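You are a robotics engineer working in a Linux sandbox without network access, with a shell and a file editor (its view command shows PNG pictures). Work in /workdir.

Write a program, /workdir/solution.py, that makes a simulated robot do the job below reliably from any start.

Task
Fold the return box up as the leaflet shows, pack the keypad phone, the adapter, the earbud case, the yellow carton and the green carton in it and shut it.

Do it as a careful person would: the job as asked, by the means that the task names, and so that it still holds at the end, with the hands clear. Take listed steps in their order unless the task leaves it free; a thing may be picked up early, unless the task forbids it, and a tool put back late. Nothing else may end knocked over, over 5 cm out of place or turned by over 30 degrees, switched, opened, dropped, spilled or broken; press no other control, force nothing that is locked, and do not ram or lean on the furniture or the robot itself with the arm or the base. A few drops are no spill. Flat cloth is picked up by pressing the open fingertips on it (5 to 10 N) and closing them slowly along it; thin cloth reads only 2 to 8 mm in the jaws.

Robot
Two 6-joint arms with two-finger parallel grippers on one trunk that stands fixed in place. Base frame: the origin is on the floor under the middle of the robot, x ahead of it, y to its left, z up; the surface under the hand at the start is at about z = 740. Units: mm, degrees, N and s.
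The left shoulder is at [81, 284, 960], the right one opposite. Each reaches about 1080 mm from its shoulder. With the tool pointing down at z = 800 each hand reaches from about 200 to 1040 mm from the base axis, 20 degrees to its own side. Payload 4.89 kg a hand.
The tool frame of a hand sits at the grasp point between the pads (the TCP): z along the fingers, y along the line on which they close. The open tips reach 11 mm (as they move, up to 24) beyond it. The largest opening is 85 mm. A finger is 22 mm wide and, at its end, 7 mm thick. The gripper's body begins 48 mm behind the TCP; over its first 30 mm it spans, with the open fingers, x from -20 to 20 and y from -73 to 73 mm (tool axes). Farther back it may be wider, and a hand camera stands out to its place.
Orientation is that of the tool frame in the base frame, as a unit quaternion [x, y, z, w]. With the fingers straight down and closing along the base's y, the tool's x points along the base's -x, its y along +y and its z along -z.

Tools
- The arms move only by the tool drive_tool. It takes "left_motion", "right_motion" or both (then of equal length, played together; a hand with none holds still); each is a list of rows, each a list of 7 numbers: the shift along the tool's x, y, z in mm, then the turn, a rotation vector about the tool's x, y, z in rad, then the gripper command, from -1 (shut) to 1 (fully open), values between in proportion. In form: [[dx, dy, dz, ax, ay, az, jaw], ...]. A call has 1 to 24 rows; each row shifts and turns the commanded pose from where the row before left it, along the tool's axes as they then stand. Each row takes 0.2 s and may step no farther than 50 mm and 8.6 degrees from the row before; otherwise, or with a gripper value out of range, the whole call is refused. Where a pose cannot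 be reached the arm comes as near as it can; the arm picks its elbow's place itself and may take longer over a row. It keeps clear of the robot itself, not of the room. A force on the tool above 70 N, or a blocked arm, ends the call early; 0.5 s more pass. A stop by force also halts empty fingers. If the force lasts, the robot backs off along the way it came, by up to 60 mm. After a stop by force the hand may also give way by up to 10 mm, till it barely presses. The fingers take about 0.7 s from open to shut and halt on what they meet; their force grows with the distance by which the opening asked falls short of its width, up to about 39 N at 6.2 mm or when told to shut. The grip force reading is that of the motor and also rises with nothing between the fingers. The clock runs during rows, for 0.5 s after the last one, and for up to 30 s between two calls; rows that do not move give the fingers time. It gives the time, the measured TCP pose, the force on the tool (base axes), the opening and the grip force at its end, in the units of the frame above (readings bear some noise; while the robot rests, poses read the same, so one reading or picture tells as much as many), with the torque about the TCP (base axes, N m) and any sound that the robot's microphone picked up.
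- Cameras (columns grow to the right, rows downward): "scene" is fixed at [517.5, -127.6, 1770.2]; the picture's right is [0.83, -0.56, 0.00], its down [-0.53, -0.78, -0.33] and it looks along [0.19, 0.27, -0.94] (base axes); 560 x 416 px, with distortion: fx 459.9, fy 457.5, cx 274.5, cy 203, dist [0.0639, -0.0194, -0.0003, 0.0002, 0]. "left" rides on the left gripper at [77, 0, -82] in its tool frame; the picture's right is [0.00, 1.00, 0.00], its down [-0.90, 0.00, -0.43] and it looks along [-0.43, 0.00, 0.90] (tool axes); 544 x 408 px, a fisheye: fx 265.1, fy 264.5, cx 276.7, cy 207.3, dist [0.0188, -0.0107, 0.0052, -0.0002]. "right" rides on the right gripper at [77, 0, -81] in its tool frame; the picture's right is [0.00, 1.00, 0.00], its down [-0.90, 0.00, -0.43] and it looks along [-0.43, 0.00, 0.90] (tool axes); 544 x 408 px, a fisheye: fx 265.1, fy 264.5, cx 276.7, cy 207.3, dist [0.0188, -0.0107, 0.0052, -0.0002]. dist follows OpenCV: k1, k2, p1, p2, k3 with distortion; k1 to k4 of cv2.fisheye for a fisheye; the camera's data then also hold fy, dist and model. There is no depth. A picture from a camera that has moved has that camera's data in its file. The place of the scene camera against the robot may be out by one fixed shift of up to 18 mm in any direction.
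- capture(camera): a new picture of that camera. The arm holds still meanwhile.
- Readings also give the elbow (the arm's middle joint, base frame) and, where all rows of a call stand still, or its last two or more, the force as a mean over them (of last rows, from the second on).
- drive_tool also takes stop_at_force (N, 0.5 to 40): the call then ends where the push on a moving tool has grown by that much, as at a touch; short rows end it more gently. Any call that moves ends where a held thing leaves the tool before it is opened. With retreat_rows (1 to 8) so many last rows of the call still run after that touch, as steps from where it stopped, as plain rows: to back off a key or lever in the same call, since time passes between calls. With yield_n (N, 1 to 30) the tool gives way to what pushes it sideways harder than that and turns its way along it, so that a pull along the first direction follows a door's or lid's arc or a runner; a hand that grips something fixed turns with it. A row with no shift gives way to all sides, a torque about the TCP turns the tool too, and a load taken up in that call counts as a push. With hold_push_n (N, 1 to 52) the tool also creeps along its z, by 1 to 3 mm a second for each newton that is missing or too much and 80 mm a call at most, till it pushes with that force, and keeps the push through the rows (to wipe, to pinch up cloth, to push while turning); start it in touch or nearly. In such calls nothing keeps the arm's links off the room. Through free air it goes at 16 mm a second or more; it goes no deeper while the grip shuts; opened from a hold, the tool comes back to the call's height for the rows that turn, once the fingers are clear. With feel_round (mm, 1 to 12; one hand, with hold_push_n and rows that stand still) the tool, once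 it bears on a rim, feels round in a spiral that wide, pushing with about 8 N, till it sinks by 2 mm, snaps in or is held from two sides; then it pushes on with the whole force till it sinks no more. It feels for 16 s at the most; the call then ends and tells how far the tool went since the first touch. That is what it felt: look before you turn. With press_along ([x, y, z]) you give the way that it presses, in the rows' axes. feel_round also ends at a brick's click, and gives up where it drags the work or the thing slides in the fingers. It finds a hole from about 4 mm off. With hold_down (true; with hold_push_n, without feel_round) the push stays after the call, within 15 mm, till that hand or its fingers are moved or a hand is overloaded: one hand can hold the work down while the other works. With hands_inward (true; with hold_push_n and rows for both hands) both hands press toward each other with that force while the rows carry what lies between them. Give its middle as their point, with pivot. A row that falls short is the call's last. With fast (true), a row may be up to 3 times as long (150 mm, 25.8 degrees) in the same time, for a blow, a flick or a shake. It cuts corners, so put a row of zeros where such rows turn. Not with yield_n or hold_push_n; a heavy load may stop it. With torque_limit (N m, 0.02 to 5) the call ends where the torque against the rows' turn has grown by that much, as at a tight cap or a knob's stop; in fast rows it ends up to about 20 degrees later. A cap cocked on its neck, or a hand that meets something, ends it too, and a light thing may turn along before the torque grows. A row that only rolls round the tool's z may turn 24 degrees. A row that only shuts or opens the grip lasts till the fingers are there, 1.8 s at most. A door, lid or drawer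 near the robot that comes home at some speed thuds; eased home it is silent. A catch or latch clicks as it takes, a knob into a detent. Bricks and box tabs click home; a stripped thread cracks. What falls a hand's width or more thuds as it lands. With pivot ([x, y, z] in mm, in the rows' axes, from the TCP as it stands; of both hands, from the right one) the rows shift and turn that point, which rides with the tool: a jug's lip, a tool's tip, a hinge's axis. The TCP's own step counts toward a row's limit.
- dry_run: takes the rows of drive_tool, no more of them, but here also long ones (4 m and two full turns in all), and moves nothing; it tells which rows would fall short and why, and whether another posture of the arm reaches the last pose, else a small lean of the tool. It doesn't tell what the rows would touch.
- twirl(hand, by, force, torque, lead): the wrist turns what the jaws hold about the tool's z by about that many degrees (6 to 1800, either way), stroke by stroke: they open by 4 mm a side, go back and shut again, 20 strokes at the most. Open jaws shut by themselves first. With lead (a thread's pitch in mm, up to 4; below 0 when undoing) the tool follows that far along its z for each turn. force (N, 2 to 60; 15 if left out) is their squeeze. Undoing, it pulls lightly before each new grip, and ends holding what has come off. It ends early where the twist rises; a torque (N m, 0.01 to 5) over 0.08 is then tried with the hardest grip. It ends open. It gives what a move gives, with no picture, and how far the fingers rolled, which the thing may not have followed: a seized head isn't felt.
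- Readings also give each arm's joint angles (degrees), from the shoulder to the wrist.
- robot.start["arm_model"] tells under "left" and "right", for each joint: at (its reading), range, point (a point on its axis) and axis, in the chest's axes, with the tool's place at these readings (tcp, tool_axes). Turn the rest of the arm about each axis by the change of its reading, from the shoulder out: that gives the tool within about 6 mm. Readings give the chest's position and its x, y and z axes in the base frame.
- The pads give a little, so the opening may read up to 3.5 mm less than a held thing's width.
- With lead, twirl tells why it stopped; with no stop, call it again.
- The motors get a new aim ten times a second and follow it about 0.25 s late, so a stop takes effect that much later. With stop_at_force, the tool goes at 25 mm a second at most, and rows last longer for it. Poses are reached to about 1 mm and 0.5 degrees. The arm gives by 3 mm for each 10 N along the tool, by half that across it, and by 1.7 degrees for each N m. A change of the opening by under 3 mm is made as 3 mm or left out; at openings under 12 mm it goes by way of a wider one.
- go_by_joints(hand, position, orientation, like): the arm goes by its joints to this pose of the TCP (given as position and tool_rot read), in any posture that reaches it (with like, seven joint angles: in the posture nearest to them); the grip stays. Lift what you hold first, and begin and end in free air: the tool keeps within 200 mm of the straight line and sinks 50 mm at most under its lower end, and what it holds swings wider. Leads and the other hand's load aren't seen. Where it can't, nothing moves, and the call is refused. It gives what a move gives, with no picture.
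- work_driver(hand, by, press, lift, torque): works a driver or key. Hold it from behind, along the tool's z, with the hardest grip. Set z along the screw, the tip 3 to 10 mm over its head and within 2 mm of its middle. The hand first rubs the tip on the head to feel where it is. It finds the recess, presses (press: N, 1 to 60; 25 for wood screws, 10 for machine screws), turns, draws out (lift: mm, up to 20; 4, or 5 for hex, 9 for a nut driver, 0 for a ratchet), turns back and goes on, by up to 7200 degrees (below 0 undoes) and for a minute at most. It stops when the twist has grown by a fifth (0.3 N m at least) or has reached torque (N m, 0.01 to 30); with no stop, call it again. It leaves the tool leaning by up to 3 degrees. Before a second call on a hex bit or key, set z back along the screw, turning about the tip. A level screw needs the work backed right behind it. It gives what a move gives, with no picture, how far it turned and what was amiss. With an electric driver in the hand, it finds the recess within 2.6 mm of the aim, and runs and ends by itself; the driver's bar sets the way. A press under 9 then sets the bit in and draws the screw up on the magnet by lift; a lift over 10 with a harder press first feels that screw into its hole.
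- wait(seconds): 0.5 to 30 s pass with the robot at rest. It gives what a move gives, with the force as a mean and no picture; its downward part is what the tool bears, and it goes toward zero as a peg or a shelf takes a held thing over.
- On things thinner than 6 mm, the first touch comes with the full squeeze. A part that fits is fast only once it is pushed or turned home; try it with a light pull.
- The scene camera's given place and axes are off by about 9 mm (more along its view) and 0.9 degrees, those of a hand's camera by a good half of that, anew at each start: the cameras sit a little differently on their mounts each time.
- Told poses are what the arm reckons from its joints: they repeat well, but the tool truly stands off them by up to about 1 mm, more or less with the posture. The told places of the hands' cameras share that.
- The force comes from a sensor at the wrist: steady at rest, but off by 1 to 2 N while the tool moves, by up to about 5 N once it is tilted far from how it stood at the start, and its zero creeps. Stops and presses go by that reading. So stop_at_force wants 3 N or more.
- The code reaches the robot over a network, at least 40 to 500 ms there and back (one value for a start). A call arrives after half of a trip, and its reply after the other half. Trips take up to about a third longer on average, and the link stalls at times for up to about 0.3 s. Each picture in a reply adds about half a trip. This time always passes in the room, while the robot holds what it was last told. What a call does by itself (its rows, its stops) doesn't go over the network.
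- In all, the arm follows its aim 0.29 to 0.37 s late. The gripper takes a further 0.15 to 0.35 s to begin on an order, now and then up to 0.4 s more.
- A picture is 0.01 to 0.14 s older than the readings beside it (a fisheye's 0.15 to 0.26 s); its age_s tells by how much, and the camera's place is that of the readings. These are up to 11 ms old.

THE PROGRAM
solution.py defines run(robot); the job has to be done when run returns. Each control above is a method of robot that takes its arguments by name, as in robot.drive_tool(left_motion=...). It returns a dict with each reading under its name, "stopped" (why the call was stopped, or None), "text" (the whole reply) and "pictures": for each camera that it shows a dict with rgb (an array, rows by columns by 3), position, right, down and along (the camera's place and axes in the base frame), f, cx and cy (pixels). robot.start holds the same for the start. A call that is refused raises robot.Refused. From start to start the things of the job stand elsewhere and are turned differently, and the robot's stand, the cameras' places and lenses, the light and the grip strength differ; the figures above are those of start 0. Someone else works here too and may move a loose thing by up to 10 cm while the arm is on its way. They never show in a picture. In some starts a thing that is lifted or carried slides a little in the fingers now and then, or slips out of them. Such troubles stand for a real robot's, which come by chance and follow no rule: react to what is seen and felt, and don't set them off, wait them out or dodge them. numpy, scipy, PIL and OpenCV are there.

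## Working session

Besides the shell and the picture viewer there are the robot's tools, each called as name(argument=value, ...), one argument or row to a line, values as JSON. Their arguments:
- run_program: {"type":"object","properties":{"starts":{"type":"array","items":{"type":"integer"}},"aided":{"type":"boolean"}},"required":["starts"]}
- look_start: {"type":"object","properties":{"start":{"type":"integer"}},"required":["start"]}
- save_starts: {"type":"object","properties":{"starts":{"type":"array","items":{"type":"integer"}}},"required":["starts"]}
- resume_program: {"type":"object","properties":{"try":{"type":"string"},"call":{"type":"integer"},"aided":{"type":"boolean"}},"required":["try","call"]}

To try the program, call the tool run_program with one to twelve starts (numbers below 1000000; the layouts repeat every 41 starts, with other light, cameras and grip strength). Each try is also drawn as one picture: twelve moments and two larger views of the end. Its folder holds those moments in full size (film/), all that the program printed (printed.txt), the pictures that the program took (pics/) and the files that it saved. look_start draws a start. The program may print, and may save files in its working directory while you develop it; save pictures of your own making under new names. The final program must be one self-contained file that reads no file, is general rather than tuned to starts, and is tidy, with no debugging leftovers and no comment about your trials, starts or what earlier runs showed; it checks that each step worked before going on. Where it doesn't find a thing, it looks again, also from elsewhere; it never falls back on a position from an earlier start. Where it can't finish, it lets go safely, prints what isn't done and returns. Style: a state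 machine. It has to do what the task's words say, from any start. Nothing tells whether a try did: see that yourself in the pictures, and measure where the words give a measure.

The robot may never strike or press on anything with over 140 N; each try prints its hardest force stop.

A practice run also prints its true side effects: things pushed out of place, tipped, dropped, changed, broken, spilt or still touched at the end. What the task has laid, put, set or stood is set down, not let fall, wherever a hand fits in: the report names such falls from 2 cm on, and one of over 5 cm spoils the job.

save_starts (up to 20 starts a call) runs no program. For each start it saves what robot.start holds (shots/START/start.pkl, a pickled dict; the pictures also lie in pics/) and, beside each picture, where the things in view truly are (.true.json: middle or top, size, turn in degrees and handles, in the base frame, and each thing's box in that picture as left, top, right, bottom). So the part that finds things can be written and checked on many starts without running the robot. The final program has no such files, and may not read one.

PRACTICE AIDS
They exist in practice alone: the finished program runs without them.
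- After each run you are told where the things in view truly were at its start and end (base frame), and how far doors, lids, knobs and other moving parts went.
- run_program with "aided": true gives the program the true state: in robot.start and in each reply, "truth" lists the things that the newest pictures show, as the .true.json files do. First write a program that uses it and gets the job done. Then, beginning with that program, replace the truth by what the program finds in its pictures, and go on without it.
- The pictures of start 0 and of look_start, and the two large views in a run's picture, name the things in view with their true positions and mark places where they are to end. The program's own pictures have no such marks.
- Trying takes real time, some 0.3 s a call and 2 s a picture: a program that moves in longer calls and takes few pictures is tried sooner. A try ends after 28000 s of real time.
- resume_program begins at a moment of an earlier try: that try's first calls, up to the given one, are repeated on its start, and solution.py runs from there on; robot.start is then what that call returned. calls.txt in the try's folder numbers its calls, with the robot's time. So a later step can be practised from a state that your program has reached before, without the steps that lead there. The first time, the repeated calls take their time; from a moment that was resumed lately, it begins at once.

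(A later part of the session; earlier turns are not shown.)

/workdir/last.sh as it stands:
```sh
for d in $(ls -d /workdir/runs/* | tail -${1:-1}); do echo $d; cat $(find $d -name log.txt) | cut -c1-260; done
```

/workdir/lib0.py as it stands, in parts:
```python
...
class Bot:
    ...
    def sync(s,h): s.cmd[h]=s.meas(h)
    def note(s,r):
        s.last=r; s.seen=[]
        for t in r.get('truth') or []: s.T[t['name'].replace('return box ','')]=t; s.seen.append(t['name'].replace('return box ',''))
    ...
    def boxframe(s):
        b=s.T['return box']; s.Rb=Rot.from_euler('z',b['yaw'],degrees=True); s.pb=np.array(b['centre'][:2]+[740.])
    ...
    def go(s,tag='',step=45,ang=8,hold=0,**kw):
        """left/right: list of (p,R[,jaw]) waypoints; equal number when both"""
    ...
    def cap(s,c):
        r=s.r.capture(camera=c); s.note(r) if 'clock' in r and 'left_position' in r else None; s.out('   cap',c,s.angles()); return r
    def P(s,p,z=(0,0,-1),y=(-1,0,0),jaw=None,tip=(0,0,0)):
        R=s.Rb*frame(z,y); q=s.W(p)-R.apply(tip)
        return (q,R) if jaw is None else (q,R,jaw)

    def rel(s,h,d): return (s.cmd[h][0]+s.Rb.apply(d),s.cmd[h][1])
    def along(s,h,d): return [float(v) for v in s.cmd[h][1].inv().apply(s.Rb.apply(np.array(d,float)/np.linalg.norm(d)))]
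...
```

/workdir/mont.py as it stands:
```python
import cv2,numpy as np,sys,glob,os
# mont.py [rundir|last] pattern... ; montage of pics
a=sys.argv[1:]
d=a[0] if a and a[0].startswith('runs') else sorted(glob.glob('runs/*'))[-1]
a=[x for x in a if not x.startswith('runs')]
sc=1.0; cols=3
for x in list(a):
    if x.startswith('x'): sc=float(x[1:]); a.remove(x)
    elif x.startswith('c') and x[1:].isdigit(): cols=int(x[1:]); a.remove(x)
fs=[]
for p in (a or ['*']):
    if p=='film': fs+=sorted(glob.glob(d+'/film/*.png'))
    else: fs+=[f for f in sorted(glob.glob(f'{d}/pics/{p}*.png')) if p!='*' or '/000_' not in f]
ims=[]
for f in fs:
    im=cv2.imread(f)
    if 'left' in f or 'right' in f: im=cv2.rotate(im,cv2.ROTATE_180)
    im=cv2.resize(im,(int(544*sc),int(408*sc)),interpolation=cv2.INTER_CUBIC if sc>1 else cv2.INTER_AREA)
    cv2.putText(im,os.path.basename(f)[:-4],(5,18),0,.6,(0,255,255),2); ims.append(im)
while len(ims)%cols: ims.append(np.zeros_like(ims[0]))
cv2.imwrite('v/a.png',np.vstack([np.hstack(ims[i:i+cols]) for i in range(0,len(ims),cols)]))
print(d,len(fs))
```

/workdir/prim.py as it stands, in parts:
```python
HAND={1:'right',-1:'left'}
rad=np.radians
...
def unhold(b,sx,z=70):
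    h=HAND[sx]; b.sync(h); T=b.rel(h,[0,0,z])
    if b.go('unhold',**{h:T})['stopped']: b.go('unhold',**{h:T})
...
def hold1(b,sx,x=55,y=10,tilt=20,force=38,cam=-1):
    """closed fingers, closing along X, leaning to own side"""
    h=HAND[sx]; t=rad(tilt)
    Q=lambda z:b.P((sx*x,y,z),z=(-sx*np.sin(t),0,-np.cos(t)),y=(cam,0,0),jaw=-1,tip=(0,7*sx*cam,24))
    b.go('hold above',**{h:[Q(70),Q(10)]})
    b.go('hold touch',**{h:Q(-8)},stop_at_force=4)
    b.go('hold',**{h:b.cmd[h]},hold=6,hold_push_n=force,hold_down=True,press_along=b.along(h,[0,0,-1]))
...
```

View /workdir/runs/025_start21/film.png

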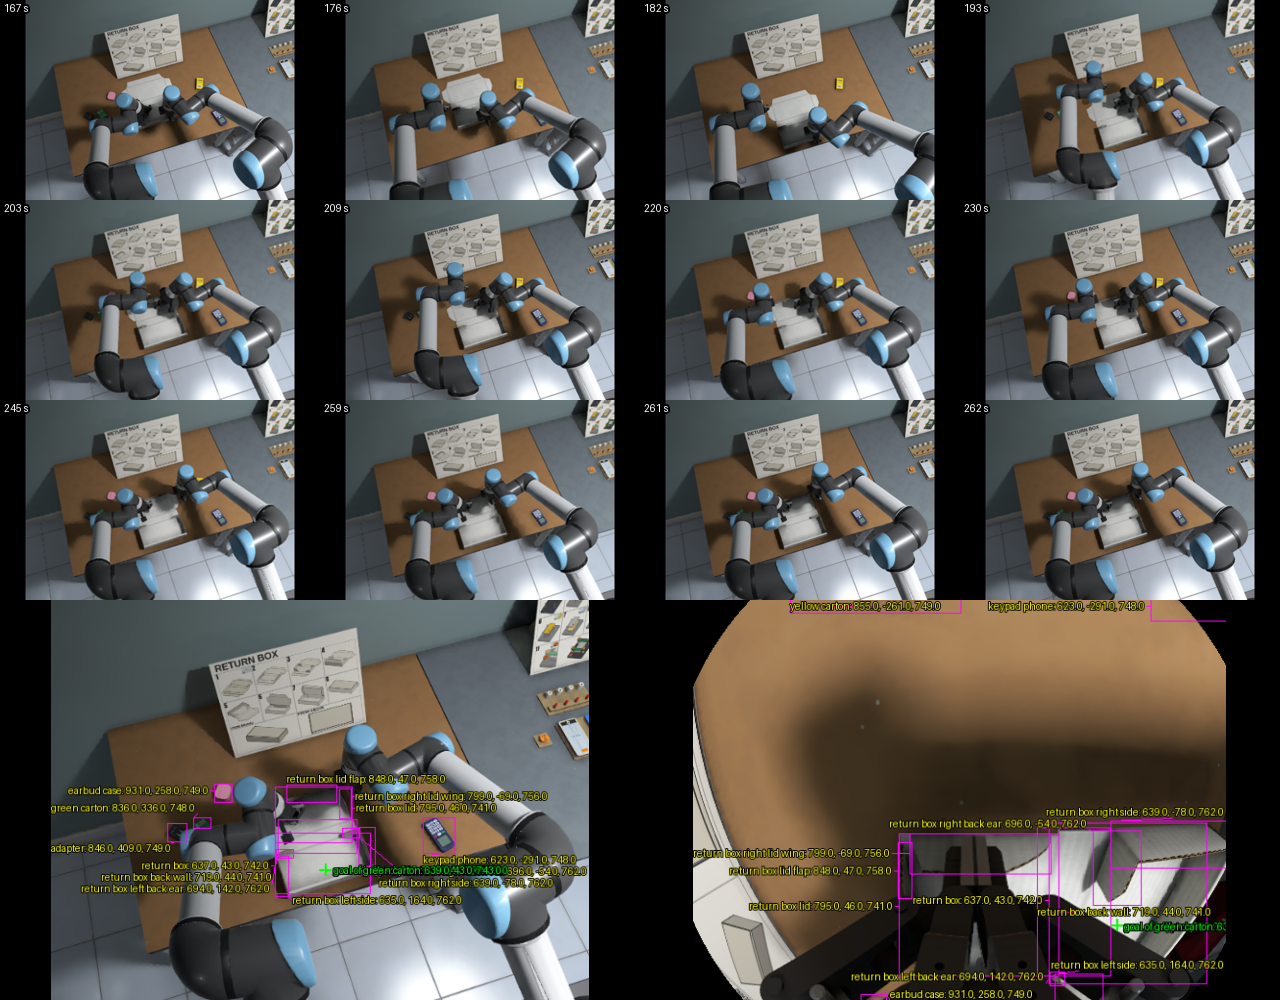

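```bash
cd /workdir && cat >> prim.py <<'EOF'
def back_up(b,sx=1,Yg=168,top=92,dwell=15):
    h=HAND[sx]
    def Q(a,j,dz=0):
        t=rad(a); u,v=Yg-60.6,20.5; k=rad(a*60/90)
        return b.P((sx*114.5,60.6+u*np.cos(t)-v*np.sin(t),1.5+u*np.sin(t)+v*np.cos(t)+dz),z=(0,np.sin(k),-np.cos(k)),jaw=j,tip=(0,0,12))
    b.go('above',**{h:[Q(0,-.3,60),Q(0,-.3)]})
    b.go('grip',**{h:Q(0,-1)})
    for aa in ((5,10,20,30),(40,50,60),(70,80,88),(top,)):
        b.go('raise',**{h:[Q(a,-1) for a in aa]})
    b.go('dwell',**{h:b.cmd[h]},hold=dwell)
    b.cap('scene')
    b.go('back',**{h:[Q(a,-1) for a in (80,70,60)]})
    b.go('open',**{h:Q(60,-.4)})
    b.go('away',**{h:[b.rel(h,[0,-30,40]),b.rel(h,[0,-30,100])]})
def lidpt(a,l,d):
    u=lambda t:np.array([np.cos(rad(t)),np.sin(rad(t))])
    return np.array([60.6,1.5])+41*u(a)+d*u(a+l)+1.5*u(a+l-90)
EOF
cat > e1.py <<'EOF'
def run(robot):
    b=Bot(robot); b.cap('scene'); b.boxframe(); P=b.P
    unhold(b,-1)
    hold1(b,-1,x=50,y=10,force=25)
    b.go('mv',right=b.rel('right',[0,0,30]))
    back_up(b)
    b.cap('scene'); b.cap('right')
    unhold(b,-1)
    Q=lambda z,j:b.P((-70,-57.3,z),y=(0,1,0),jaw=j,tip=(0,0,24))
    b.go('above',left=[Q(70,-.3),Q(15,-.3)])
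    b.go('grip',left=Q(15,-1))
    b.cap('scene')
EOF
cat lib0.py prim.py e1.py > solution.py; tail -3 runs/025_start21/calls.txt | cut -c1-200
```

```text
125 261.0 s drive_tool
126 261.3 s capture
127 261.6 s capture
```

resume_program(
  try="runs/025_start21",
  call=127,
  aided=true,
)

```text
start 21: the program ran to its end; ended at 302 s after 23 calls; force stops 0; side effects: return box front is still touched; return box inner is still touched; picture: runs/026_start21/film.png
truly, at the start (base frame, mm): return box middle [745.0, 44.0, 741.0], turned -89.0 degrees; keypad phone middle [623.0, -291.0, 748.0], turned 102.0 degrees; return box inside top [747.0, 44.0, 743.0], turned -89.0 degrees; adapter middle [846.0, 409.0, 749.0], turned 136.0 degrees; earbud case middle [931.0, 258.0, 749.0], turned -31.0 degrees; yellow carton middle [855.0, -261.0, 749.0], turned -113.0 degrees; green carton middle [836.0, 336.0, 748.0], turned 110.0 degrees; return box right front ear middle [666.0, -99.0, 741.0], turned to 0.0 degrees (shut 90.0, open 0.0); return box right side middle [748.0, -98.0, 741.0], turned to 0.0 degrees (shut 90.0, open 0.0); return box right back ear middle [829.0, -96.0, 741.0], turned to 0.0 degrees (shut 90.0, open 0.0); return box inner wall middle [617.0, 42.0, 741.0], turned to -0.0 degrees (shut 90.0, open 0.0); return box wall top middle [640.0, 42.0, 741.0], turned to -0.0 degrees (shut 90.0, open 0.0); return box front wall middle [664.0, 43.0, 741.0], turned to -0.0 degrees (shut 90.0, open 0.0)
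truly, at the end (base frame, mm): return box middle [637.0, 46.0, 742.0], turned -89.0 degrees; keypad phone middle [623.0, -291.0, 748.0], turned 102.0 degrees; return box inside top [639.0, 46.0, 743.0], turned -89.0 degrees; adapter middle [846.0, 409.0, 749.0], turned 136.0 degrees; earbud case middle [931.0, 258.0, 749.0], turned -31.0 degrees; yellow carton middle [855.0, -261.0, 749.0], turned -113.0 degrees; green carton middle [836.0, 336.0, 748.0], turned 110.0 degrees; return box wall top middle [580.0, 46.0, 783.0], turned to 82.7 degrees (shut 90.0, open 0.0); return box inner wall middle [583.0, 46.0, 763.0], turned to 97.9 degrees (shut 90.0, open 0.0); return box front wall middle [576.0, 45.0, 762.0], turned to 89.5 degrees (shut 90.0, open 0.0); return box left side middle [636.0, 167.0, 762.0], turned to 90.7 degrees (shut 90.0, open 0.0); return box left back ear middle [694.0, 145.0, 762.0], turned to 88.6 degrees (shut 90.0, open 0.0); return box back wall middle [713.0, 47.0, 755.0], turned to 40.0 degrees (shut 90.0, open 0.0); return box right lid wing middle [765.0, -69.0, 817.0], turned to 89.7 degrees (shut 90.0, open 0.0); return box lid flap middle [802.0, 48.0, 852.0], turned to 92.0 degrees (shut 90.0, open 0.0); return box right back ear middle [696.0, -51.0, 762.0], turned to 89.6 degrees (shut 90.0, open 0.0)
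truly, parts that move: return box right front ear turns from 90 (shut) to 0 (open) degrees: 0 at the start, 0 to 89.5 on the way, 89.5 at the end; return box right side turns from 90 (shut) to 0 (open) degrees: 0 at the start, 0 to 90.7 on the way, 90.6 at the end; return box right back ear turns from 90 (shut) to 0 (open) degrees: 0 at the start, 0 to 89.7 on the way, 89.6 at the end; return box inner wall turns from 90 (shut) to 0 (open) degrees: -0 at the start, -0 to 97.9 on the way, 97.9 at the end; return box wall top turns from 90 (shut) to 0 (open) degrees: -0 at the start, -0 to 82.7 on the way, 82.7 at the end; return box front wall turns from 90 (shut) to 0 (open) degrees: -0 at the start, -0 to 89.5 on the way, 89.5 at the end; return box left lid wing turns from 90 (shut) to 0 (open) degrees: 0 at the start, 0 to 172 on the way, 98.2 at the end; return box left back ear turns from 90 (shut) to 0 (open) degrees: 88.6 at the start, 88.5 to 89.2 on the way, 88.6 at the end
```

```bash
cd /workdir && ./last.sh | grep -v 'touch'; python3 mont.py x1.2 c2 
```

```text
/workdir/runs/026_start21
   cap scene LBE=88 LLW=98 LS=91 LF=98 RBE=90 RLW=98 RS=91 b0,0,-89
   resync left [-0.7 -0.8 -18.0]
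[264.4] unhold l:[-45.4 144.6 77.3] F[0.1 1.1 -1.2] w0 g23  b0,0,-89 
[266.5] hold above l:[-51.2 10.0 35.0] F[0.1 0.9 -0.7] w0 g23 FW=89 IW=97 WT=82 b0,0,-89 
[270.4] hold l:[-51.6 10.1 25.5] F[-1.7 -6.1 25.3] w0 g23  b0,1,-89 
[271.7] mv r:[135.9 164.3 97.8] F[-0.0 -0.1 0.2] w0 g21  b0,1,-89 
[276.3] above r:[114.1 167.7 33.8] F[0.2 0.2 0.4] w30  b0,1,-89 
[278.1] grip r:[116.3 168.3 33.3] F[5.0 1.5 0.2] w3 g23 RLW=91 b0,1,-89 
[279.8] raise r:[116.3 141.0 83.1] F[3.4 6.8 -1.5] w3 g24 BW=30 b0,1,-89 
[281.4] raise r:[116.4 91.1 114.2] F[3.1 5.3 2.5] w3 g24 BW=61 b0,1,-89 
[282.9] raise r:[117.1 37.6 117.9] F[4.6 8.9 6.4] w3 g24 BW=84 LBE=89 RLW=90 b-1,-1,-90 
[284.0] raise r:[117.9 30.1 116.9] F[7.2 10.2 9.8] w3 g24 BW=83 RLW=88 b-2,-3,-92 
[288.2] dwell r:[118.3 29.4 116.7] F[7.9 7.1 9.9] w3 g24 BW=82 b-2,-3,-92 
   cap scene  b-2,-3,-92
[290.3] back r:[115.7 88.3 114.0] F[4.3 -3.1 1.9] w3 g24 BW=54 L=10 RLW=90 b-3,2,-90 
[292.3] open r:[115.8 88.3 114.2] F[-1.2 -1.0 1.7] w26 BW=40 b-3,2,-90 
[294.0] away r:[114.3 58.3 213.8] F[-1.9 -0.9 1.4] w26 L=0 b-3,2,-90 
   cap scene  b-3,2,-90
   cap right  b-3,2,-90
   resync left [-2.2 -1.8 -11.9]
[296.1] unhold l:[-51.7 10.5 83.5] F[-0.2 0.9 -1.1] w0 g23  b-3,2,-90 
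[299.8] above l:[-69.7 -57.0 39.3] F[-0.0 -0.2 0.8] w30 LF=92 b-3,2,-90 
[301.6] grip l:[-69.7 -57.0 39.4] F[-0.0 -0.1 1.5] w10 g29 FW=90 IW=98 WT=83 b-3,0,-89 
   cap scene  b-3,0,-89
runs/026_start21 6
```

View /workdir/v/a.png

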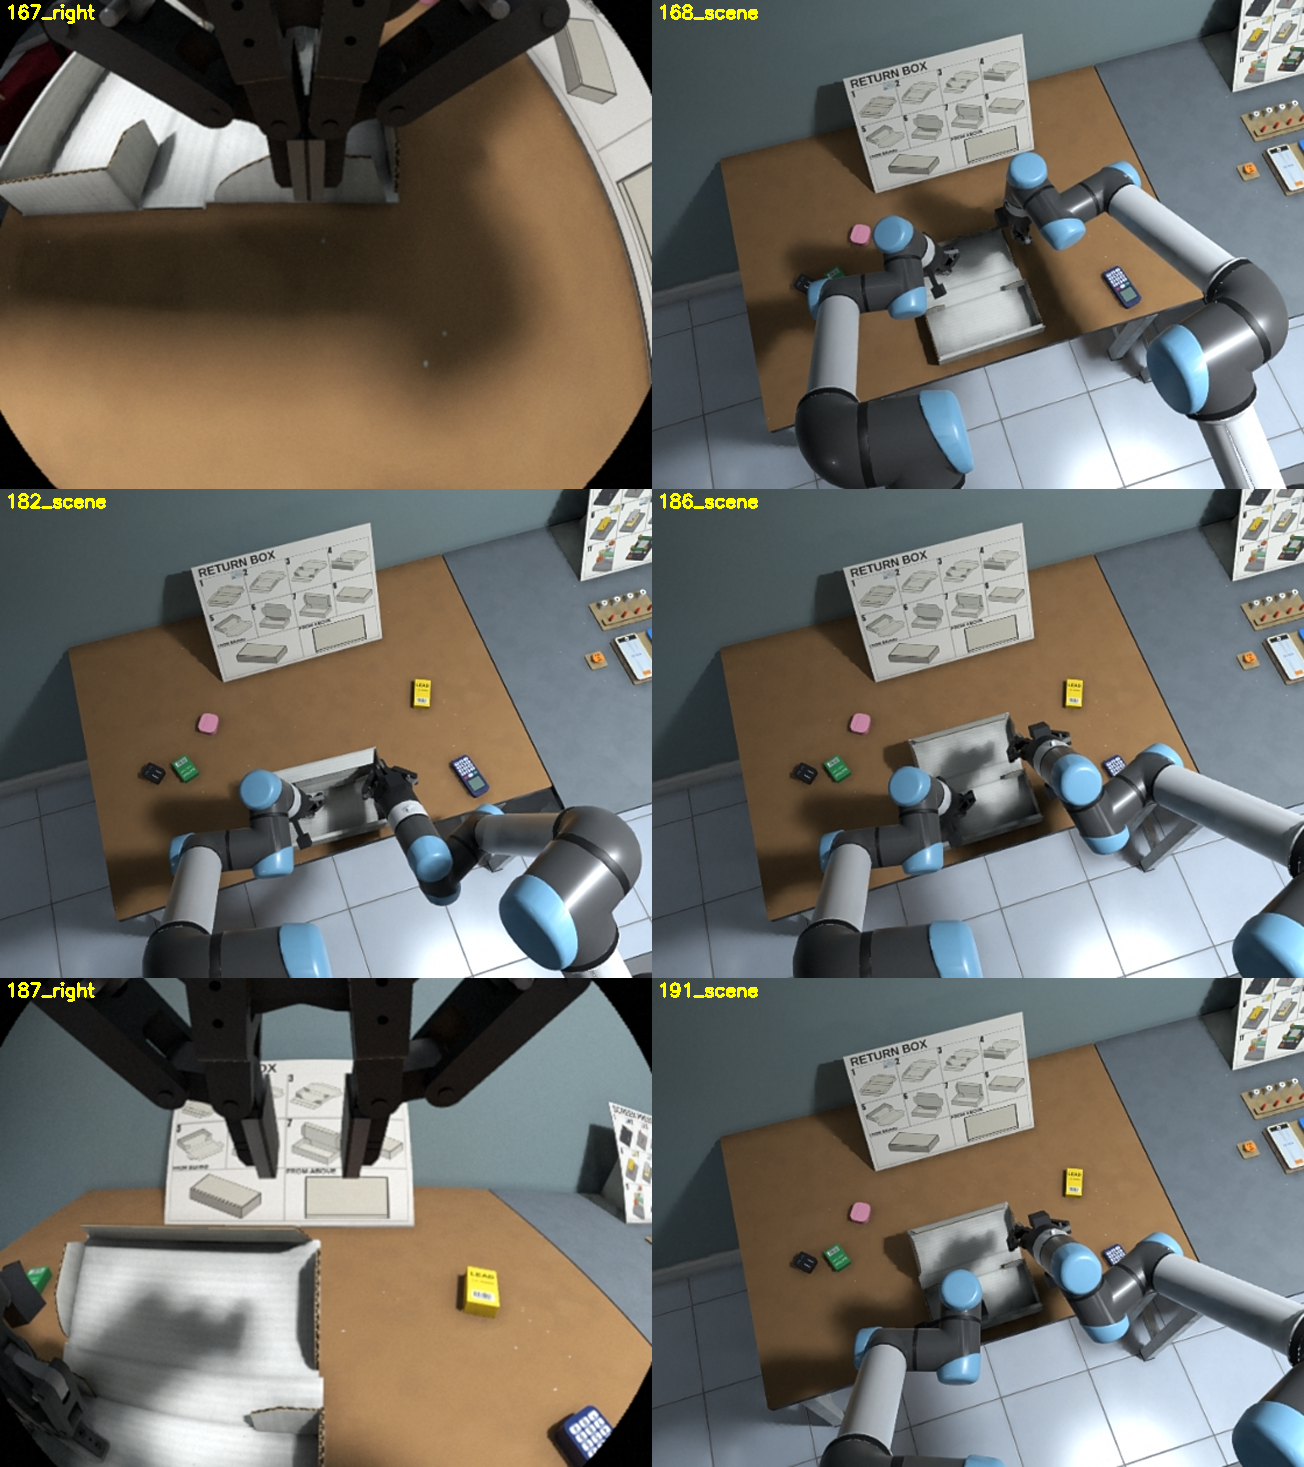

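```bash
cd /workdir && tail -9 runs/026_start21/calls.txt | cut -c1-200; cat >> prim.py <<'EOF'
def press_top(b,h,x,tilt=50,force=25):
    t=rad(tilt)
    Q=lambda zz:b.P((x,-57.3,zz),z=(0,np.sin(t),-np.cos(t)),y=(0,np.cos(t),np.sin(t)) if h=='left' else (0,-np.cos(t),-np.sin(t)),jaw=-1,tip=(0,-7 if h=='left' else 7,24))
    b.go('hold above',**{h:[Q(100),Q(55)]})
    b.go('hold touch',**{h:Q(35)},stop_at_force=4)
    b.go('hold',**{h:b.cmd[h]},hold=6,hold_push_n=force,hold_down=True,press_along=b.along(h,[0,0,-1]))
def shut(b,x=20):
    h='right'
    Q=lambda p,dz=0:b.P((x,p[0],p[1]+dz),jaw=-1,tip=(11,0,24))
    b.go('behind',**{h:[Q((200,180)),Q((200,75))]})
    b.go('push',**{h:[Q(lidpt(a,0,111),-15) for a in (45,55,65,75,85)]})
    b.go('push',**{h:[Q(lidpt(90,l,95)) for l in (0,10,20)]})
    b.go('push',**{h:[Q(lidpt(90,l,90)) for l in (30,40,50)]})
    b.cap('scene')
    b.go('push',**{h:[Q(lidpt(90,l,90)) for l in (60,)]})
    b.sync('left'); b.go('off',left=[b.rel('left',[0,-10,25]),b.rel('left',[-100,-60,60])])
    for l in (66,72,78,84,88,91):
        b.go('push',**{h:[Q(lidpt(90,l,90))]})
    b.cap('scene')
    b.go('dwell',**{h:b.cmd[h]},hold=20)
    b.go('up',**{h:b.rel(h,[0,0,10])})
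    b.go('up',**{h:b.rel(h,[0,0,100])})
    b.cap('scene'); b.cap('right')
EOF
cat > e1.py <<'EOF'
def run(robot):
    b=Bot(robot); b.cap('scene'); b.boxframe(); P=b.P
    press_top(b,'left',-60)
    b.go('mv',right=b.P((100,100,180),jaw=-1,tip=(0,0,24)))
    shut(b)
    b.note(robot.wait(seconds=5)); b.cap('scene')
EOF
cat lib0.py prim.py e1.py > solution.py
```

```text
142 290.3 s drive_tool
143 292.3 s drive_tool
144 294.0 s drive_tool
145 294.2 s capture
146 294.6 s capture
147 296.1 s drive_tool
148 299.8 s drive_tool
149 301.6 s drive_tool
150 301.8 s capture
```

resume_program(
  try="runs/026_start21",
  call=147,
  aided=true,
)

```text
start 21: the program ran to its end; ended at 339 s after 26 calls; force stops 0; side effects: none; picture: runs/027_start21/film.png
truly, at the start (base frame, mm): return box middle [745.0, 44.0, 741.0], turned -89.0 degrees; keypad phone middle [623.0, -291.0, 748.0], turned 102.0 degrees; return box inside top [747.0, 44.0, 743.0], turned -89.0 degrees; adapter middle [846.0, 409.0, 749.0], turned 136.0 degrees; earbud case middle [931.0, 258.0, 749.0], turned -31.0 degrees; yellow carton middle [855.0, -261.0, 749.0], turned -113.0 degrees; green carton middle [836.0, 336.0, 748.0], turned 110.0 degrees; return box right front ear middle [666.0, -99.0, 741.0], turned to 0.0 degrees (shut 90.0, open 0.0); return box right side middle [748.0, -98.0, 741.0], turned to 0.0 degrees (shut 90.0, open 0.0); return box right back ear middle [829.0, -96.0, 741.0], turned to 0.0 degrees (shut 90.0, open 0.0); return box inner wall middle [617.0, 42.0, 741.0], turned to -0.0 degrees (shut 90.0, open 0.0); return box wall top middle [640.0, 42.0, 741.0], turned to -0.0 degrees (shut 90.0, open 0.0); return box front wall middle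 [664.0, 43.0, 741.0], turned to -0.0 degrees (shut 90.0, open 0.0)
truly, at the end (base frame, mm): return box middle [639.0, 45.0, 741.0], turned -90.0 degrees; keypad phone middle [623.0, -291.0, 748.0], turned 102.0 degrees; return box inside top [641.0, 45.0, 743.0], turned -90.0 degrees; adapter middle [846.0, 409.0, 749.0], turned 136.0 degrees; earbud case middle [931.0, 258.0, 749.0], turned -31.0 degrees; yellow carton middle [855.0, -261.0, 749.0], turned -113.0 degrees; green carton middle [836.0, 336.0, 748.0], turned 110.0 degrees; return box wall top middle [581.0, 46.0, 783.0], turned to 85.7 degrees (shut 90.0, open 0.0); return box inner wall middle [585.0, 46.0, 763.0], turned to 93.3 degrees (shut 90.0, open 0.0); return box front wall middle [578.0, 46.0, 762.0], turned to 89.3 degrees (shut 90.0, open 0.0); return box left side middle [639.0, 167.0, 762.0], turned to 90.7 degrees (shut 90.0, open 0.0); return box right side middle [639.0, -76.0, 762.0], turned to 90.6 degrees (shut 90.0, open 0.0); return box back wall middle [716.0, 45.0, 754.0], turned to 38.5 degrees (shut 90.0, open 0.0); return box right back ear middle [696.0, -53.0, 762.0], turned to 89.6 degrees (shut 90.0, open 0.0); return box lid middle [775.0, 45.0, 802.0], turned to 0.3 degrees (shut 90.0, open 0.0); return box lid flap middle [806.0, 45.0, 848.0], turned to 98.6 degrees (shut 90.0, open 0.0)
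truly, parts that move: return box right front ear turns from 90 (shut) to 0 (open) degrees: 0 at the start, 0 to 0 on the way, 0 at the end; return box right side turns from 90 (shut) to 0 (open) degrees: 0 at the start, 0 to 90.7 on the way, 90.6 at the end; return box right back ear turns from 90 (shut) to 0 (open) degrees: 0 at the start, 0 to 89.6 on the way, 89.6 at the end; return box inner wall turns from 90 (shut) to 0 (open) degrees: -0 at the start, -0 to 96.7 on the way, 93.3 at the end; return box wall top turns from 90 (shut) to 0 (open) degrees: -0 at the start, -0 to 85.7 on the way, 85.7 at the end; return box front wall turns from 90 (shut) to 0 (open) degrees: -0 at the start, -0 to 89.3 on the way, 89.3 at the end; return box lid turns from 90 (shut) to 0 (open) degrees: 0.2 at the start, -1.1 to 10.5 on the way, 0.3 at the end; return box right lid wing turns from 90 (shut) to 0 (open) degrees: 98.3 at the start, 87.8 to 98.3 on the way, 89.7 at the end
```

```bash
cd /workdir && ./last.sh | grep -v 'touch'; python3 mont.py x1.2 c2 
```

```text
/workdir/runs/027_start21
   cap scene BW=40 FW=89 IW=97 LBE=89 LLW=98 LS=91 RLW=90 WT=82 b0,0,-90
[300.4] hold above l:[-59.4 -71.5 76.4] F[-0.6 -1.0 1.9] w0 g24 LF=92 RBE=90 b0,0,-90 
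[304.5] hold l:[-59.4 -71.4 61.2] F[-2.7 -1.4 24.2] w0 g23 IW=95 WT=84 b0,0,-90 
[306.4] mv r:[100.0 99.1 204.3] F[0.2 -0.3 -0.2] w0 g24 IW=94 WT=85 b0,0,-90 
[308.4] behind r:[26.2 202.0 204.2] F[-0.1 -0.1 0.2] w0 g23  b0,0,-90 right hand out of reach, approached as far as the arm can: row 4 (row 4: joint 3 at its end (1 is at the shoulder); short by 11.0 mm and 0.0 degrees)
[310.7] push r:[19.6 85.7 161.7] F[-0.3 0.5 0.0] w0 g24 IW=93 LF=99 WT=86 b1,-0,-90 
[312.2] push r:[19.5 40.3 156.4] F[-0.4 0.3 0.2] w0 g24  b1,-0,-90 
[313.7] push r:[19.1 3.0 125.6] F[-0.1 0.2 0.3] w0 g24 RS=91 b1,-0,-90 
   cap scene  b1,-0,-90
[315.2] push r:[19.5 -5.7 113.0] F[0.1 0.3 -0.1] w0 g23  b1,-0,-90 
   resync left [2.0 0.9 -8.3]
[316.9] off l:[-160.1 -129.4 112.8] F[-0.8 -0.6 2.2] w0 g23 BW=38 b1,-0,-90 
[318.0] push r:[19.0 -10.0 104.4] F[-0.4 0.1 -0.3] w0 g23  b1,-0,-90 
[319.2] push r:[19.2 -13.2 96.4] F[0.1 0.2 0.5] w0 g24  b1,-0,-90 
[320.3] push r:[19.5 -16.3 86.7] F[0.2 0.3 0.1] w0 g23  b1,-0,-90 
[321.6] push r:[19.1 -17.9 77.7] F[0.0 0.3 0.1] w0 g23  b1,-0,-90 
[322.7] push r:[19.0 -17.9 71.7] F[-0.1 0.5 0.0] w0 g23  b1,-0,-90 
[323.8] push r:[19.1 -17.8 66.5] F[-0.2 0.2 0.0] w0 g23  b1,-0,-90 
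   cap scene  b1,-0,-90
[329.3] dwell r:[19.1 -17.9 66.5] F[-0.1 0.1 -0.1] w0 g23  b1,-0,-90 
[330.5] up r:[19.1 -18.2 76.4] F[0.0 0.3 0.0] w0 g23  b1,-0,-90 
[332.0] up r:[19.3 -18.4 176.4] F[-0.1 -0.1 -0.1] w0 g23  b1,-0,-90 
   cap scene  b1,-0,-90
   cap right  b1,-0,-90
   cap scene  b1,-0,-90
runs/027_start21 6
```

View /workdir/v/a.png

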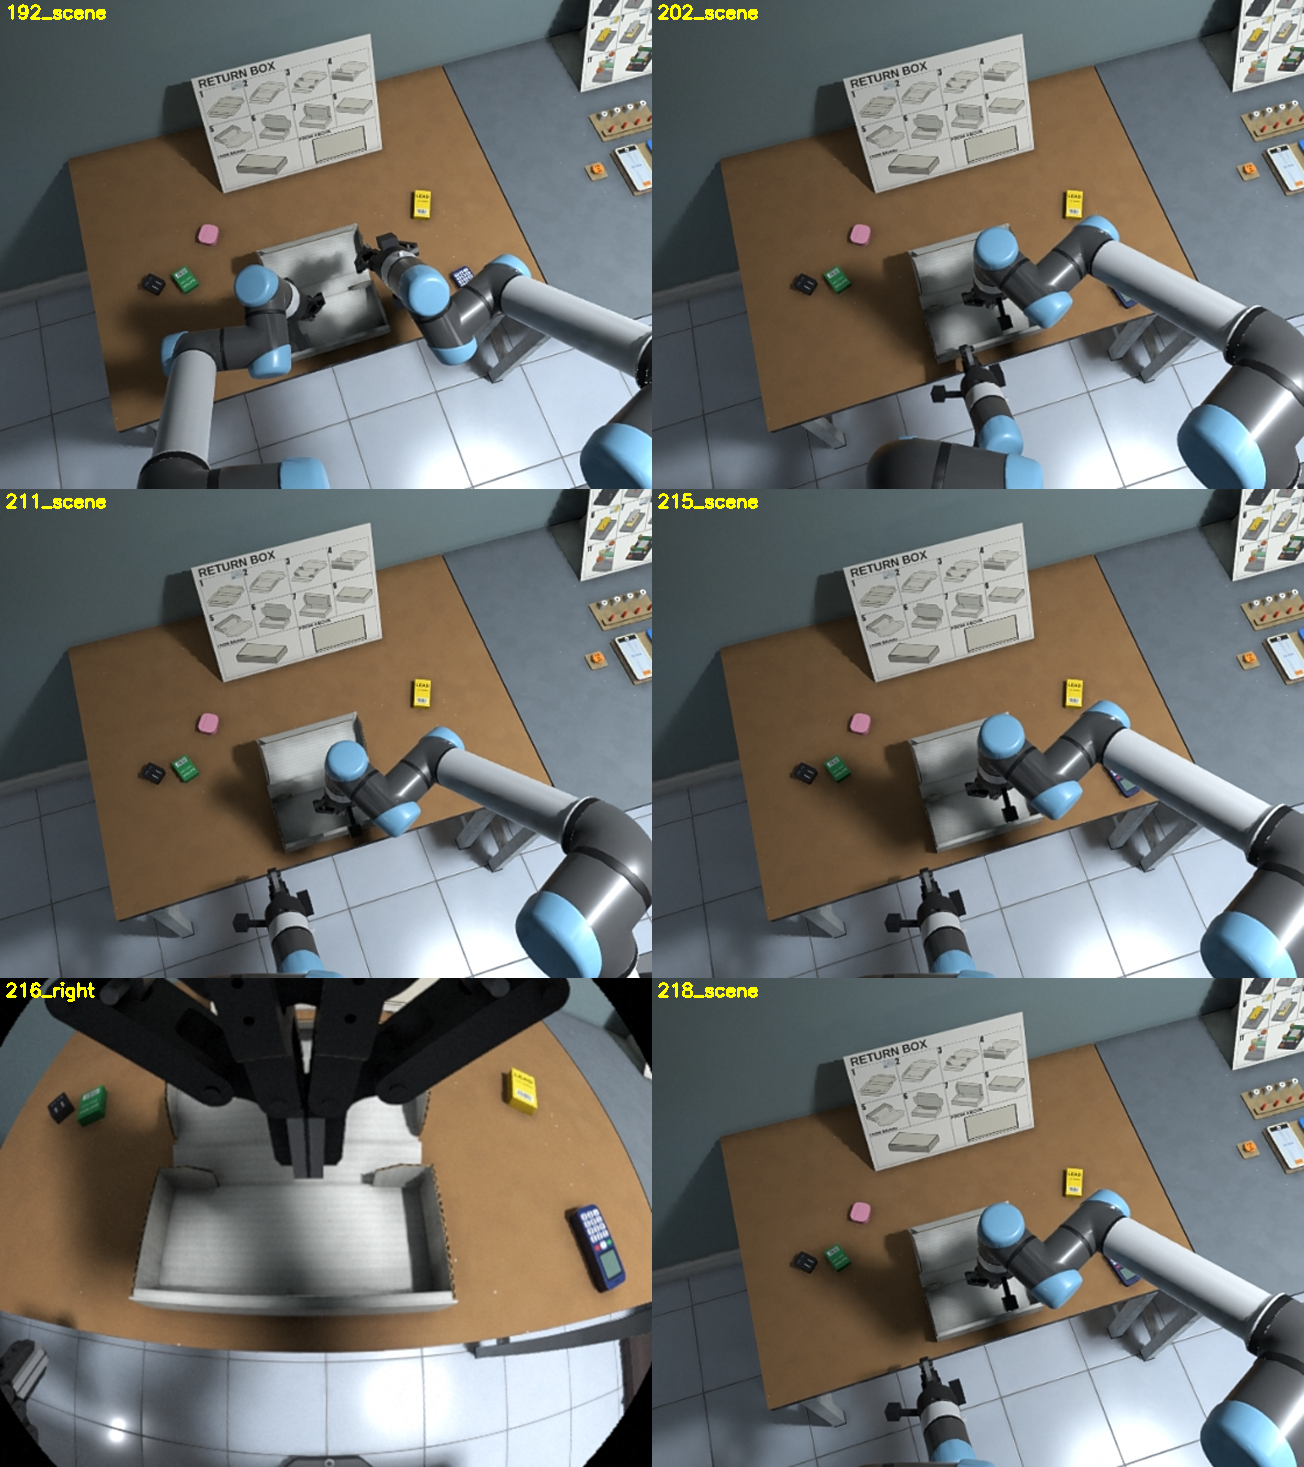

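```bash
cd /workdir && sed -n '148,154p' runs/027_start21/calls.txt | cut -c1-200; python3 - <<'EOF'
s=open('/workdir/prim.py').read()
s=s.replace("""    Q=lambda p,dz=0:b.P((x,p[0],p[1]+dz),jaw=-1,tip=(11,0,24))
    b.go('behind',**{h:[Q((200,180)),Q((200,75))]})""","""    Q=lambda p,dz=0:b.P((x,p[0],p[1]+dz),z=(-.35,0,-.93),jaw=-1,tip=(11,-7,24))
    b.go('behind',**{h:[Q((100,160)),Q((190,140)),Q((190,80))]})""").replace("def shut(b,x=20)","def shut(b,x=50)")
open('/workdir/prim.py','w').write(s)
EOF
cat lib0.py prim.py e1.py > solution.py
```

```text
148 296.4 s capture
149 300.4 s drive_tool
150 302.1 s drive_tool
151 304.5 s drive_tool
152 306.4 s drive_tool
153 308.4 s drive_tool
154 310.7 s drive_tool
```

resume_program(
  try="runs/026_start21",
  call=147,
  aided=true,
)

```text
start 21: the program ran to its end; ended at 339 s after 26 calls; force stops 0; side effects: none; picture: runs/028_start21/film.png
truly, at the start (base frame, mm): return box middle [745.0, 44.0, 741.0], turned -89.0 degrees; keypad phone middle [623.0, -291.0, 748.0], turned 102.0 degrees; return box inside top [747.0, 44.0, 743.0], turned -89.0 degrees; adapter middle [846.0, 409.0, 749.0], turned 136.0 degrees; earbud case middle [931.0, 258.0, 749.0], turned -31.0 degrees; yellow carton middle [855.0, -261.0, 749.0], turned -113.0 degrees; green carton middle [836.0, 336.0, 748.0], turned 110.0 degrees; return box right front ear middle [666.0, -99.0, 741.0], turned to 0.0 degrees (shut 90.0, open 0.0); return box right side middle [748.0, -98.0, 741.0], turned to 0.0 degrees (shut 90.0, open 0.0); return box right back ear middle [829.0, -96.0, 741.0], turned to 0.0 degrees (shut 90.0, open 0.0); return box inner wall middle [617.0, 42.0, 741.0], turned to -0.0 degrees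 (shut 90.0, open 0.0); return box wall top middle [640.0, 42.0, 741.0], turned to -0.0 degrees (shut 90.0, open 0.0); return box front wall middle [664.0, 43.0, 741.0], turned to -0.0 degrees (shut 90.0, open 0.0)
truly, at the end (base frame, mm): return box middle [583.0, 45.0, 742.0], turned -111.0 degrees; keypad phone middle [623.0, -291.0, 748.0], turned 102.0 degrees; return box inside top [584.0, 44.0, 743.0], turned -111.0 degrees; adapter middle [846.0, 409.0, 749.0], turned 136.0 degrees; earbud case middle [931.0, 258.0, 749.0], turned -31.0 degrees; yellow carton middle [855.0, -261.0, 749.0], turned -113.0 degrees; green carton middle [836.0, 336.0, 748.0], turned 110.0 degrees; return box lid flap middle [637.0, 24.0, 881.0], turned to 92.3 degrees (shut 90.0, open 0.0); return box lid middle [658.0, 16.0, 829.0], turned to 45.2 degrees (shut 90.0, open 0.0); return box right lid wing middle [602.0, -88.0, 830.0], turned to 89.7 degrees (shut 90.0, open 0.0); return box left side middle [626.0, 158.0, 762.0], turned to 90.7 degrees (shut 90.0, open 0.0); return box wall top middle [529.0, 65.0, 782.0], turned to 95.1 degrees (shut 90.0, open 0.0); return box back wall middle [652.0, 19.0, 758.0], turned to 51.0 degrees (shut 90.0, open 0.0); return box front wall middle [526.0, 66.0, 762.0], turned to 89.3 degrees (shut 90.0, open 0.0); return box right back ear middle [602.0, -67.0, 762.0], turned to 89.6 degrees (shut 90.0, open 0.0); return box inner wall middle [532.0, 64.0, 762.0], turned to 83.9 degrees (shut 90.0, open 0.0)
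truly, parts that move: return box right front ear turns from 90 (shut) to 0 (open) degrees: 0 at the start, 0 to 0 on the way, 0 at the end; return box right side turns from 90 (shut) to 0 (open) degrees: 0 at the start, 0 to 90.6 on the way, 90.6 at the end; return box right back ear turns from 90 (shut) to 0 (open) degrees: 0 at the start, 0 to 90.1 on the way, 89.6 at the end; return box inner wall turns from 90 (shut) to 0 (open) degrees: -0 at the start, -0 to 96.7 on the way, 83.9 at the end; return box wall top turns from 90 (shut) to 0 (open) degrees: -0 at the start, -0 to 95.1 on the way, 95.1 at the end; return box front wall turns from 90 (shut) to 0 (open) degrees: -0 at the start, -0 to 90.1 on the way, 89.3 at the end; return box left back ear turns from 90 (shut) to 0 (open) degrees: 88.7 at the start, 88.6 to 90.1 on the way, 90.1 at the end; return box left side turns from 90 (shut) to 0 (open) degrees: 90.7 at the start, 90.7 to 90.7 on the way, 90.7 at the end
```

```bash
cd /workdir && ./last.sh | grep -v 'touch'; python3 mont.py x1.2 c2 
```

```text
/workdir/runs/028_start21
   cap scene BW=40 FW=89 IW=97 LBE=89 LLW=98 LS=91 RLW=90 WT=82 b0,0,-90
[300.4] hold above l:[-59.9 -71.3 76.4] F[-0.6 -0.9 1.7] w0 g24 LF=92 RBE=90 b0,0,-90 
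[304.5] hold l:[-59.9 -71.1 61.2] F[-2.6 -1.7 23.4] w0 g23 IW=94 WT=85 b0,0,-90 
[306.4] mv r:[100.0 99.1 204.1] F[0.2 -0.3 -0.2] w0 g23 WT=86 b0,0,-90 
[308.9] behind r:[51.8 200.9 105.9] F[-0.6 -0.5 -0.1] w0 g24 IW=93 b0,0,-90 
[310.8] push r:[51.6 86.3 163.6] F[-0.9 0.4 0.3] w0 g19 FW=90 L=6 b1,-0,-90 tilt1 
[312.3] push r:[51.8 40.4 157.7] F[-0.8 1.5 1.5] w0 g23 LBE=90 L=18 b1,-0,-90 tilt1 
[313.8] push r:[51.8 3.5 127.1] F[-1.3 0.8 1.6] w0 g23 FW=89 L=48 RS=91 b1,-0,-90 
   cap scene  b1,-0,-90
[315.4] push r:[51.8 -5.5 114.5] F[0.2 0.5 1.5] w0 g24 L=58 b1,-0,-90 
   resync left [1.4 -0.5 -8.6]
[317.1] off l:[-159.2 -129.9 112.5] F[-0.9 -0.5 1.6] w0 g23 BW=91 L=57 b1,-3,-91 
[318.2] push r:[51.4 -9.7 106.4] F[-0.3 -0.7 1.8] w0 g24 L=62 b1,-4,-91 
[319.3] push r:[51.7 -13.2 97.7] F[-0.4 -0.3 2.0] w0 g23 L=69 b1,-4,-91 
[320.4] push r:[51.7 -14.8 92.2] F[-1.3 2.7 10.9] w0 g24 L=72 b1,-4,-91 
[321.6] push r:[51.9 -14.6 91.7] F[0.3 3.9 28.4] w0 g24 BW=90 IW=92 L=73 LF=91 WT=87 b1,-4,-91 
[322.7] push r:[52.4 -11.6 90.3] F[-0.6 8.8 37.6] w0 g19 BW=85 IW=86 L=78 LF=85 WT=93 b1,-4,-91 
[323.8] push r:[52.5 -11.6 89.8] F[-0.7 8.0 46.2] w0 g19 IW=84 L=79 RBE=89 WT=95 b1,-4,-91 
   cap scene  b1,-4,-91
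[329.3] dwell r:[52.5 -11.8 89.8] F[-0.3 6.6 46.4] w0 g19  b1,-4,-91 
[330.4] up r:[52.0 -13.6 90.6] F[-1.7 8.2 27.8] w0 g23 BW=87 L=76 LF=88 b1,-4,-91 
[331.9] up r:[52.3 -18.7 176.6] F[-0.6 -1.2 -0.4] w0 g23 BW=51 L=45 LF=92 RBE=90 b1,-56,-111 
   cap scene  b1,-56,-111
   cap right  b1,-56,-111
   cap scene  b1,-56,-111
runs/028_start21 6
```

View /workdir/v/a.png

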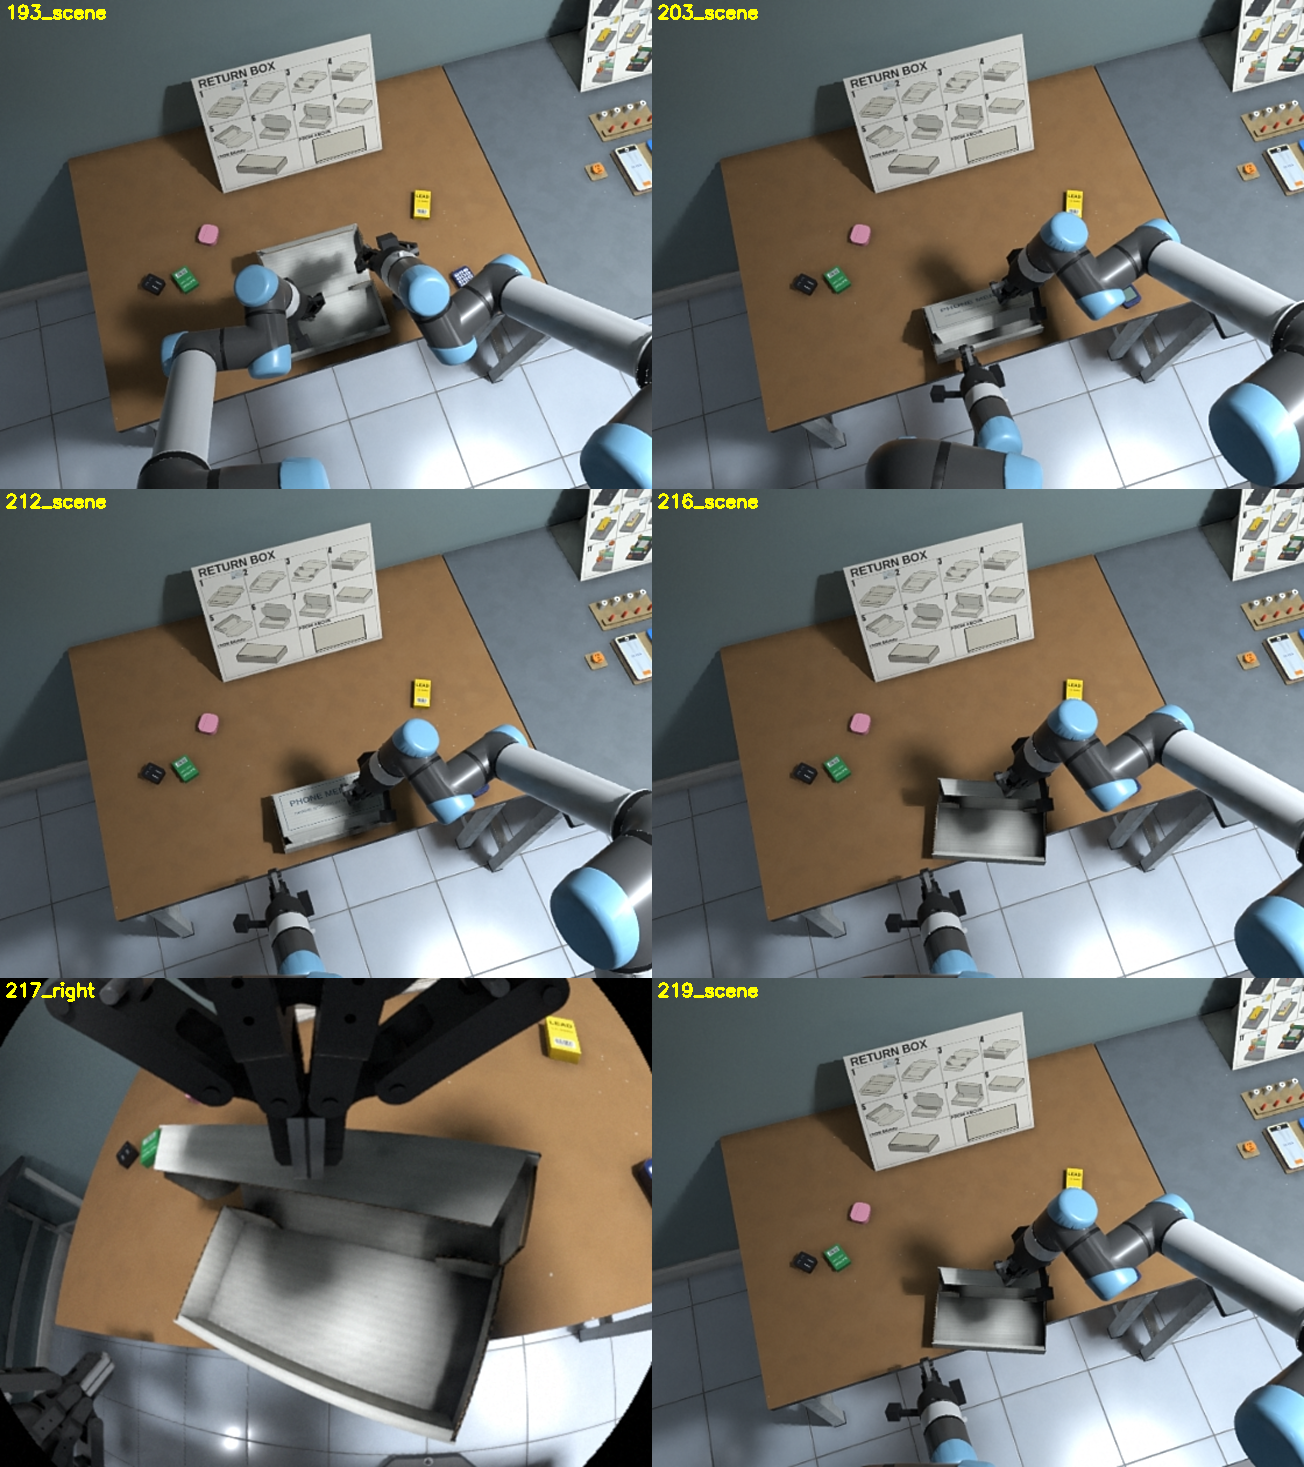

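```bash
cd /workdir && grep -n '317.1' runs/028_start21/calls.txt | cut -c1-200; cat > e1.py <<'EOF'
def run(robot):
    b=Bot(robot); b.cap('scene'); b.boxframe(); P=b.P; h='right'; x=50
    Q=lambda p,dz=0:b.P((x,p[0],p[1]+dz),z=(-.35,0,-.93),jaw=-1,tip=(11,-7,24))
    for a,l in ((88,62),(85,70),(82,78),(82,82),(82,86),(85,86),(88,86),(90,87),(90,89),(90,91),(90,93)):
        b.go(f'push{a},{l}',**{h:[Q(lidpt(a,l,87))]})
        if b.last['right_wrist_force'][2]>20: break
    b.cap('scene'); b.cap('right')
    b.go('dwell',**{h:b.cmd[h]},hold=20)
    for i in range(4): b.go('up',**{h:b.rel(h,[0,1,5])})
    b.cap('scene'); b.cap('right')
EOF
cat lib0.py prim.py e1.py > solution.py
```

```text
159:159 317.1 s drive_tool
```

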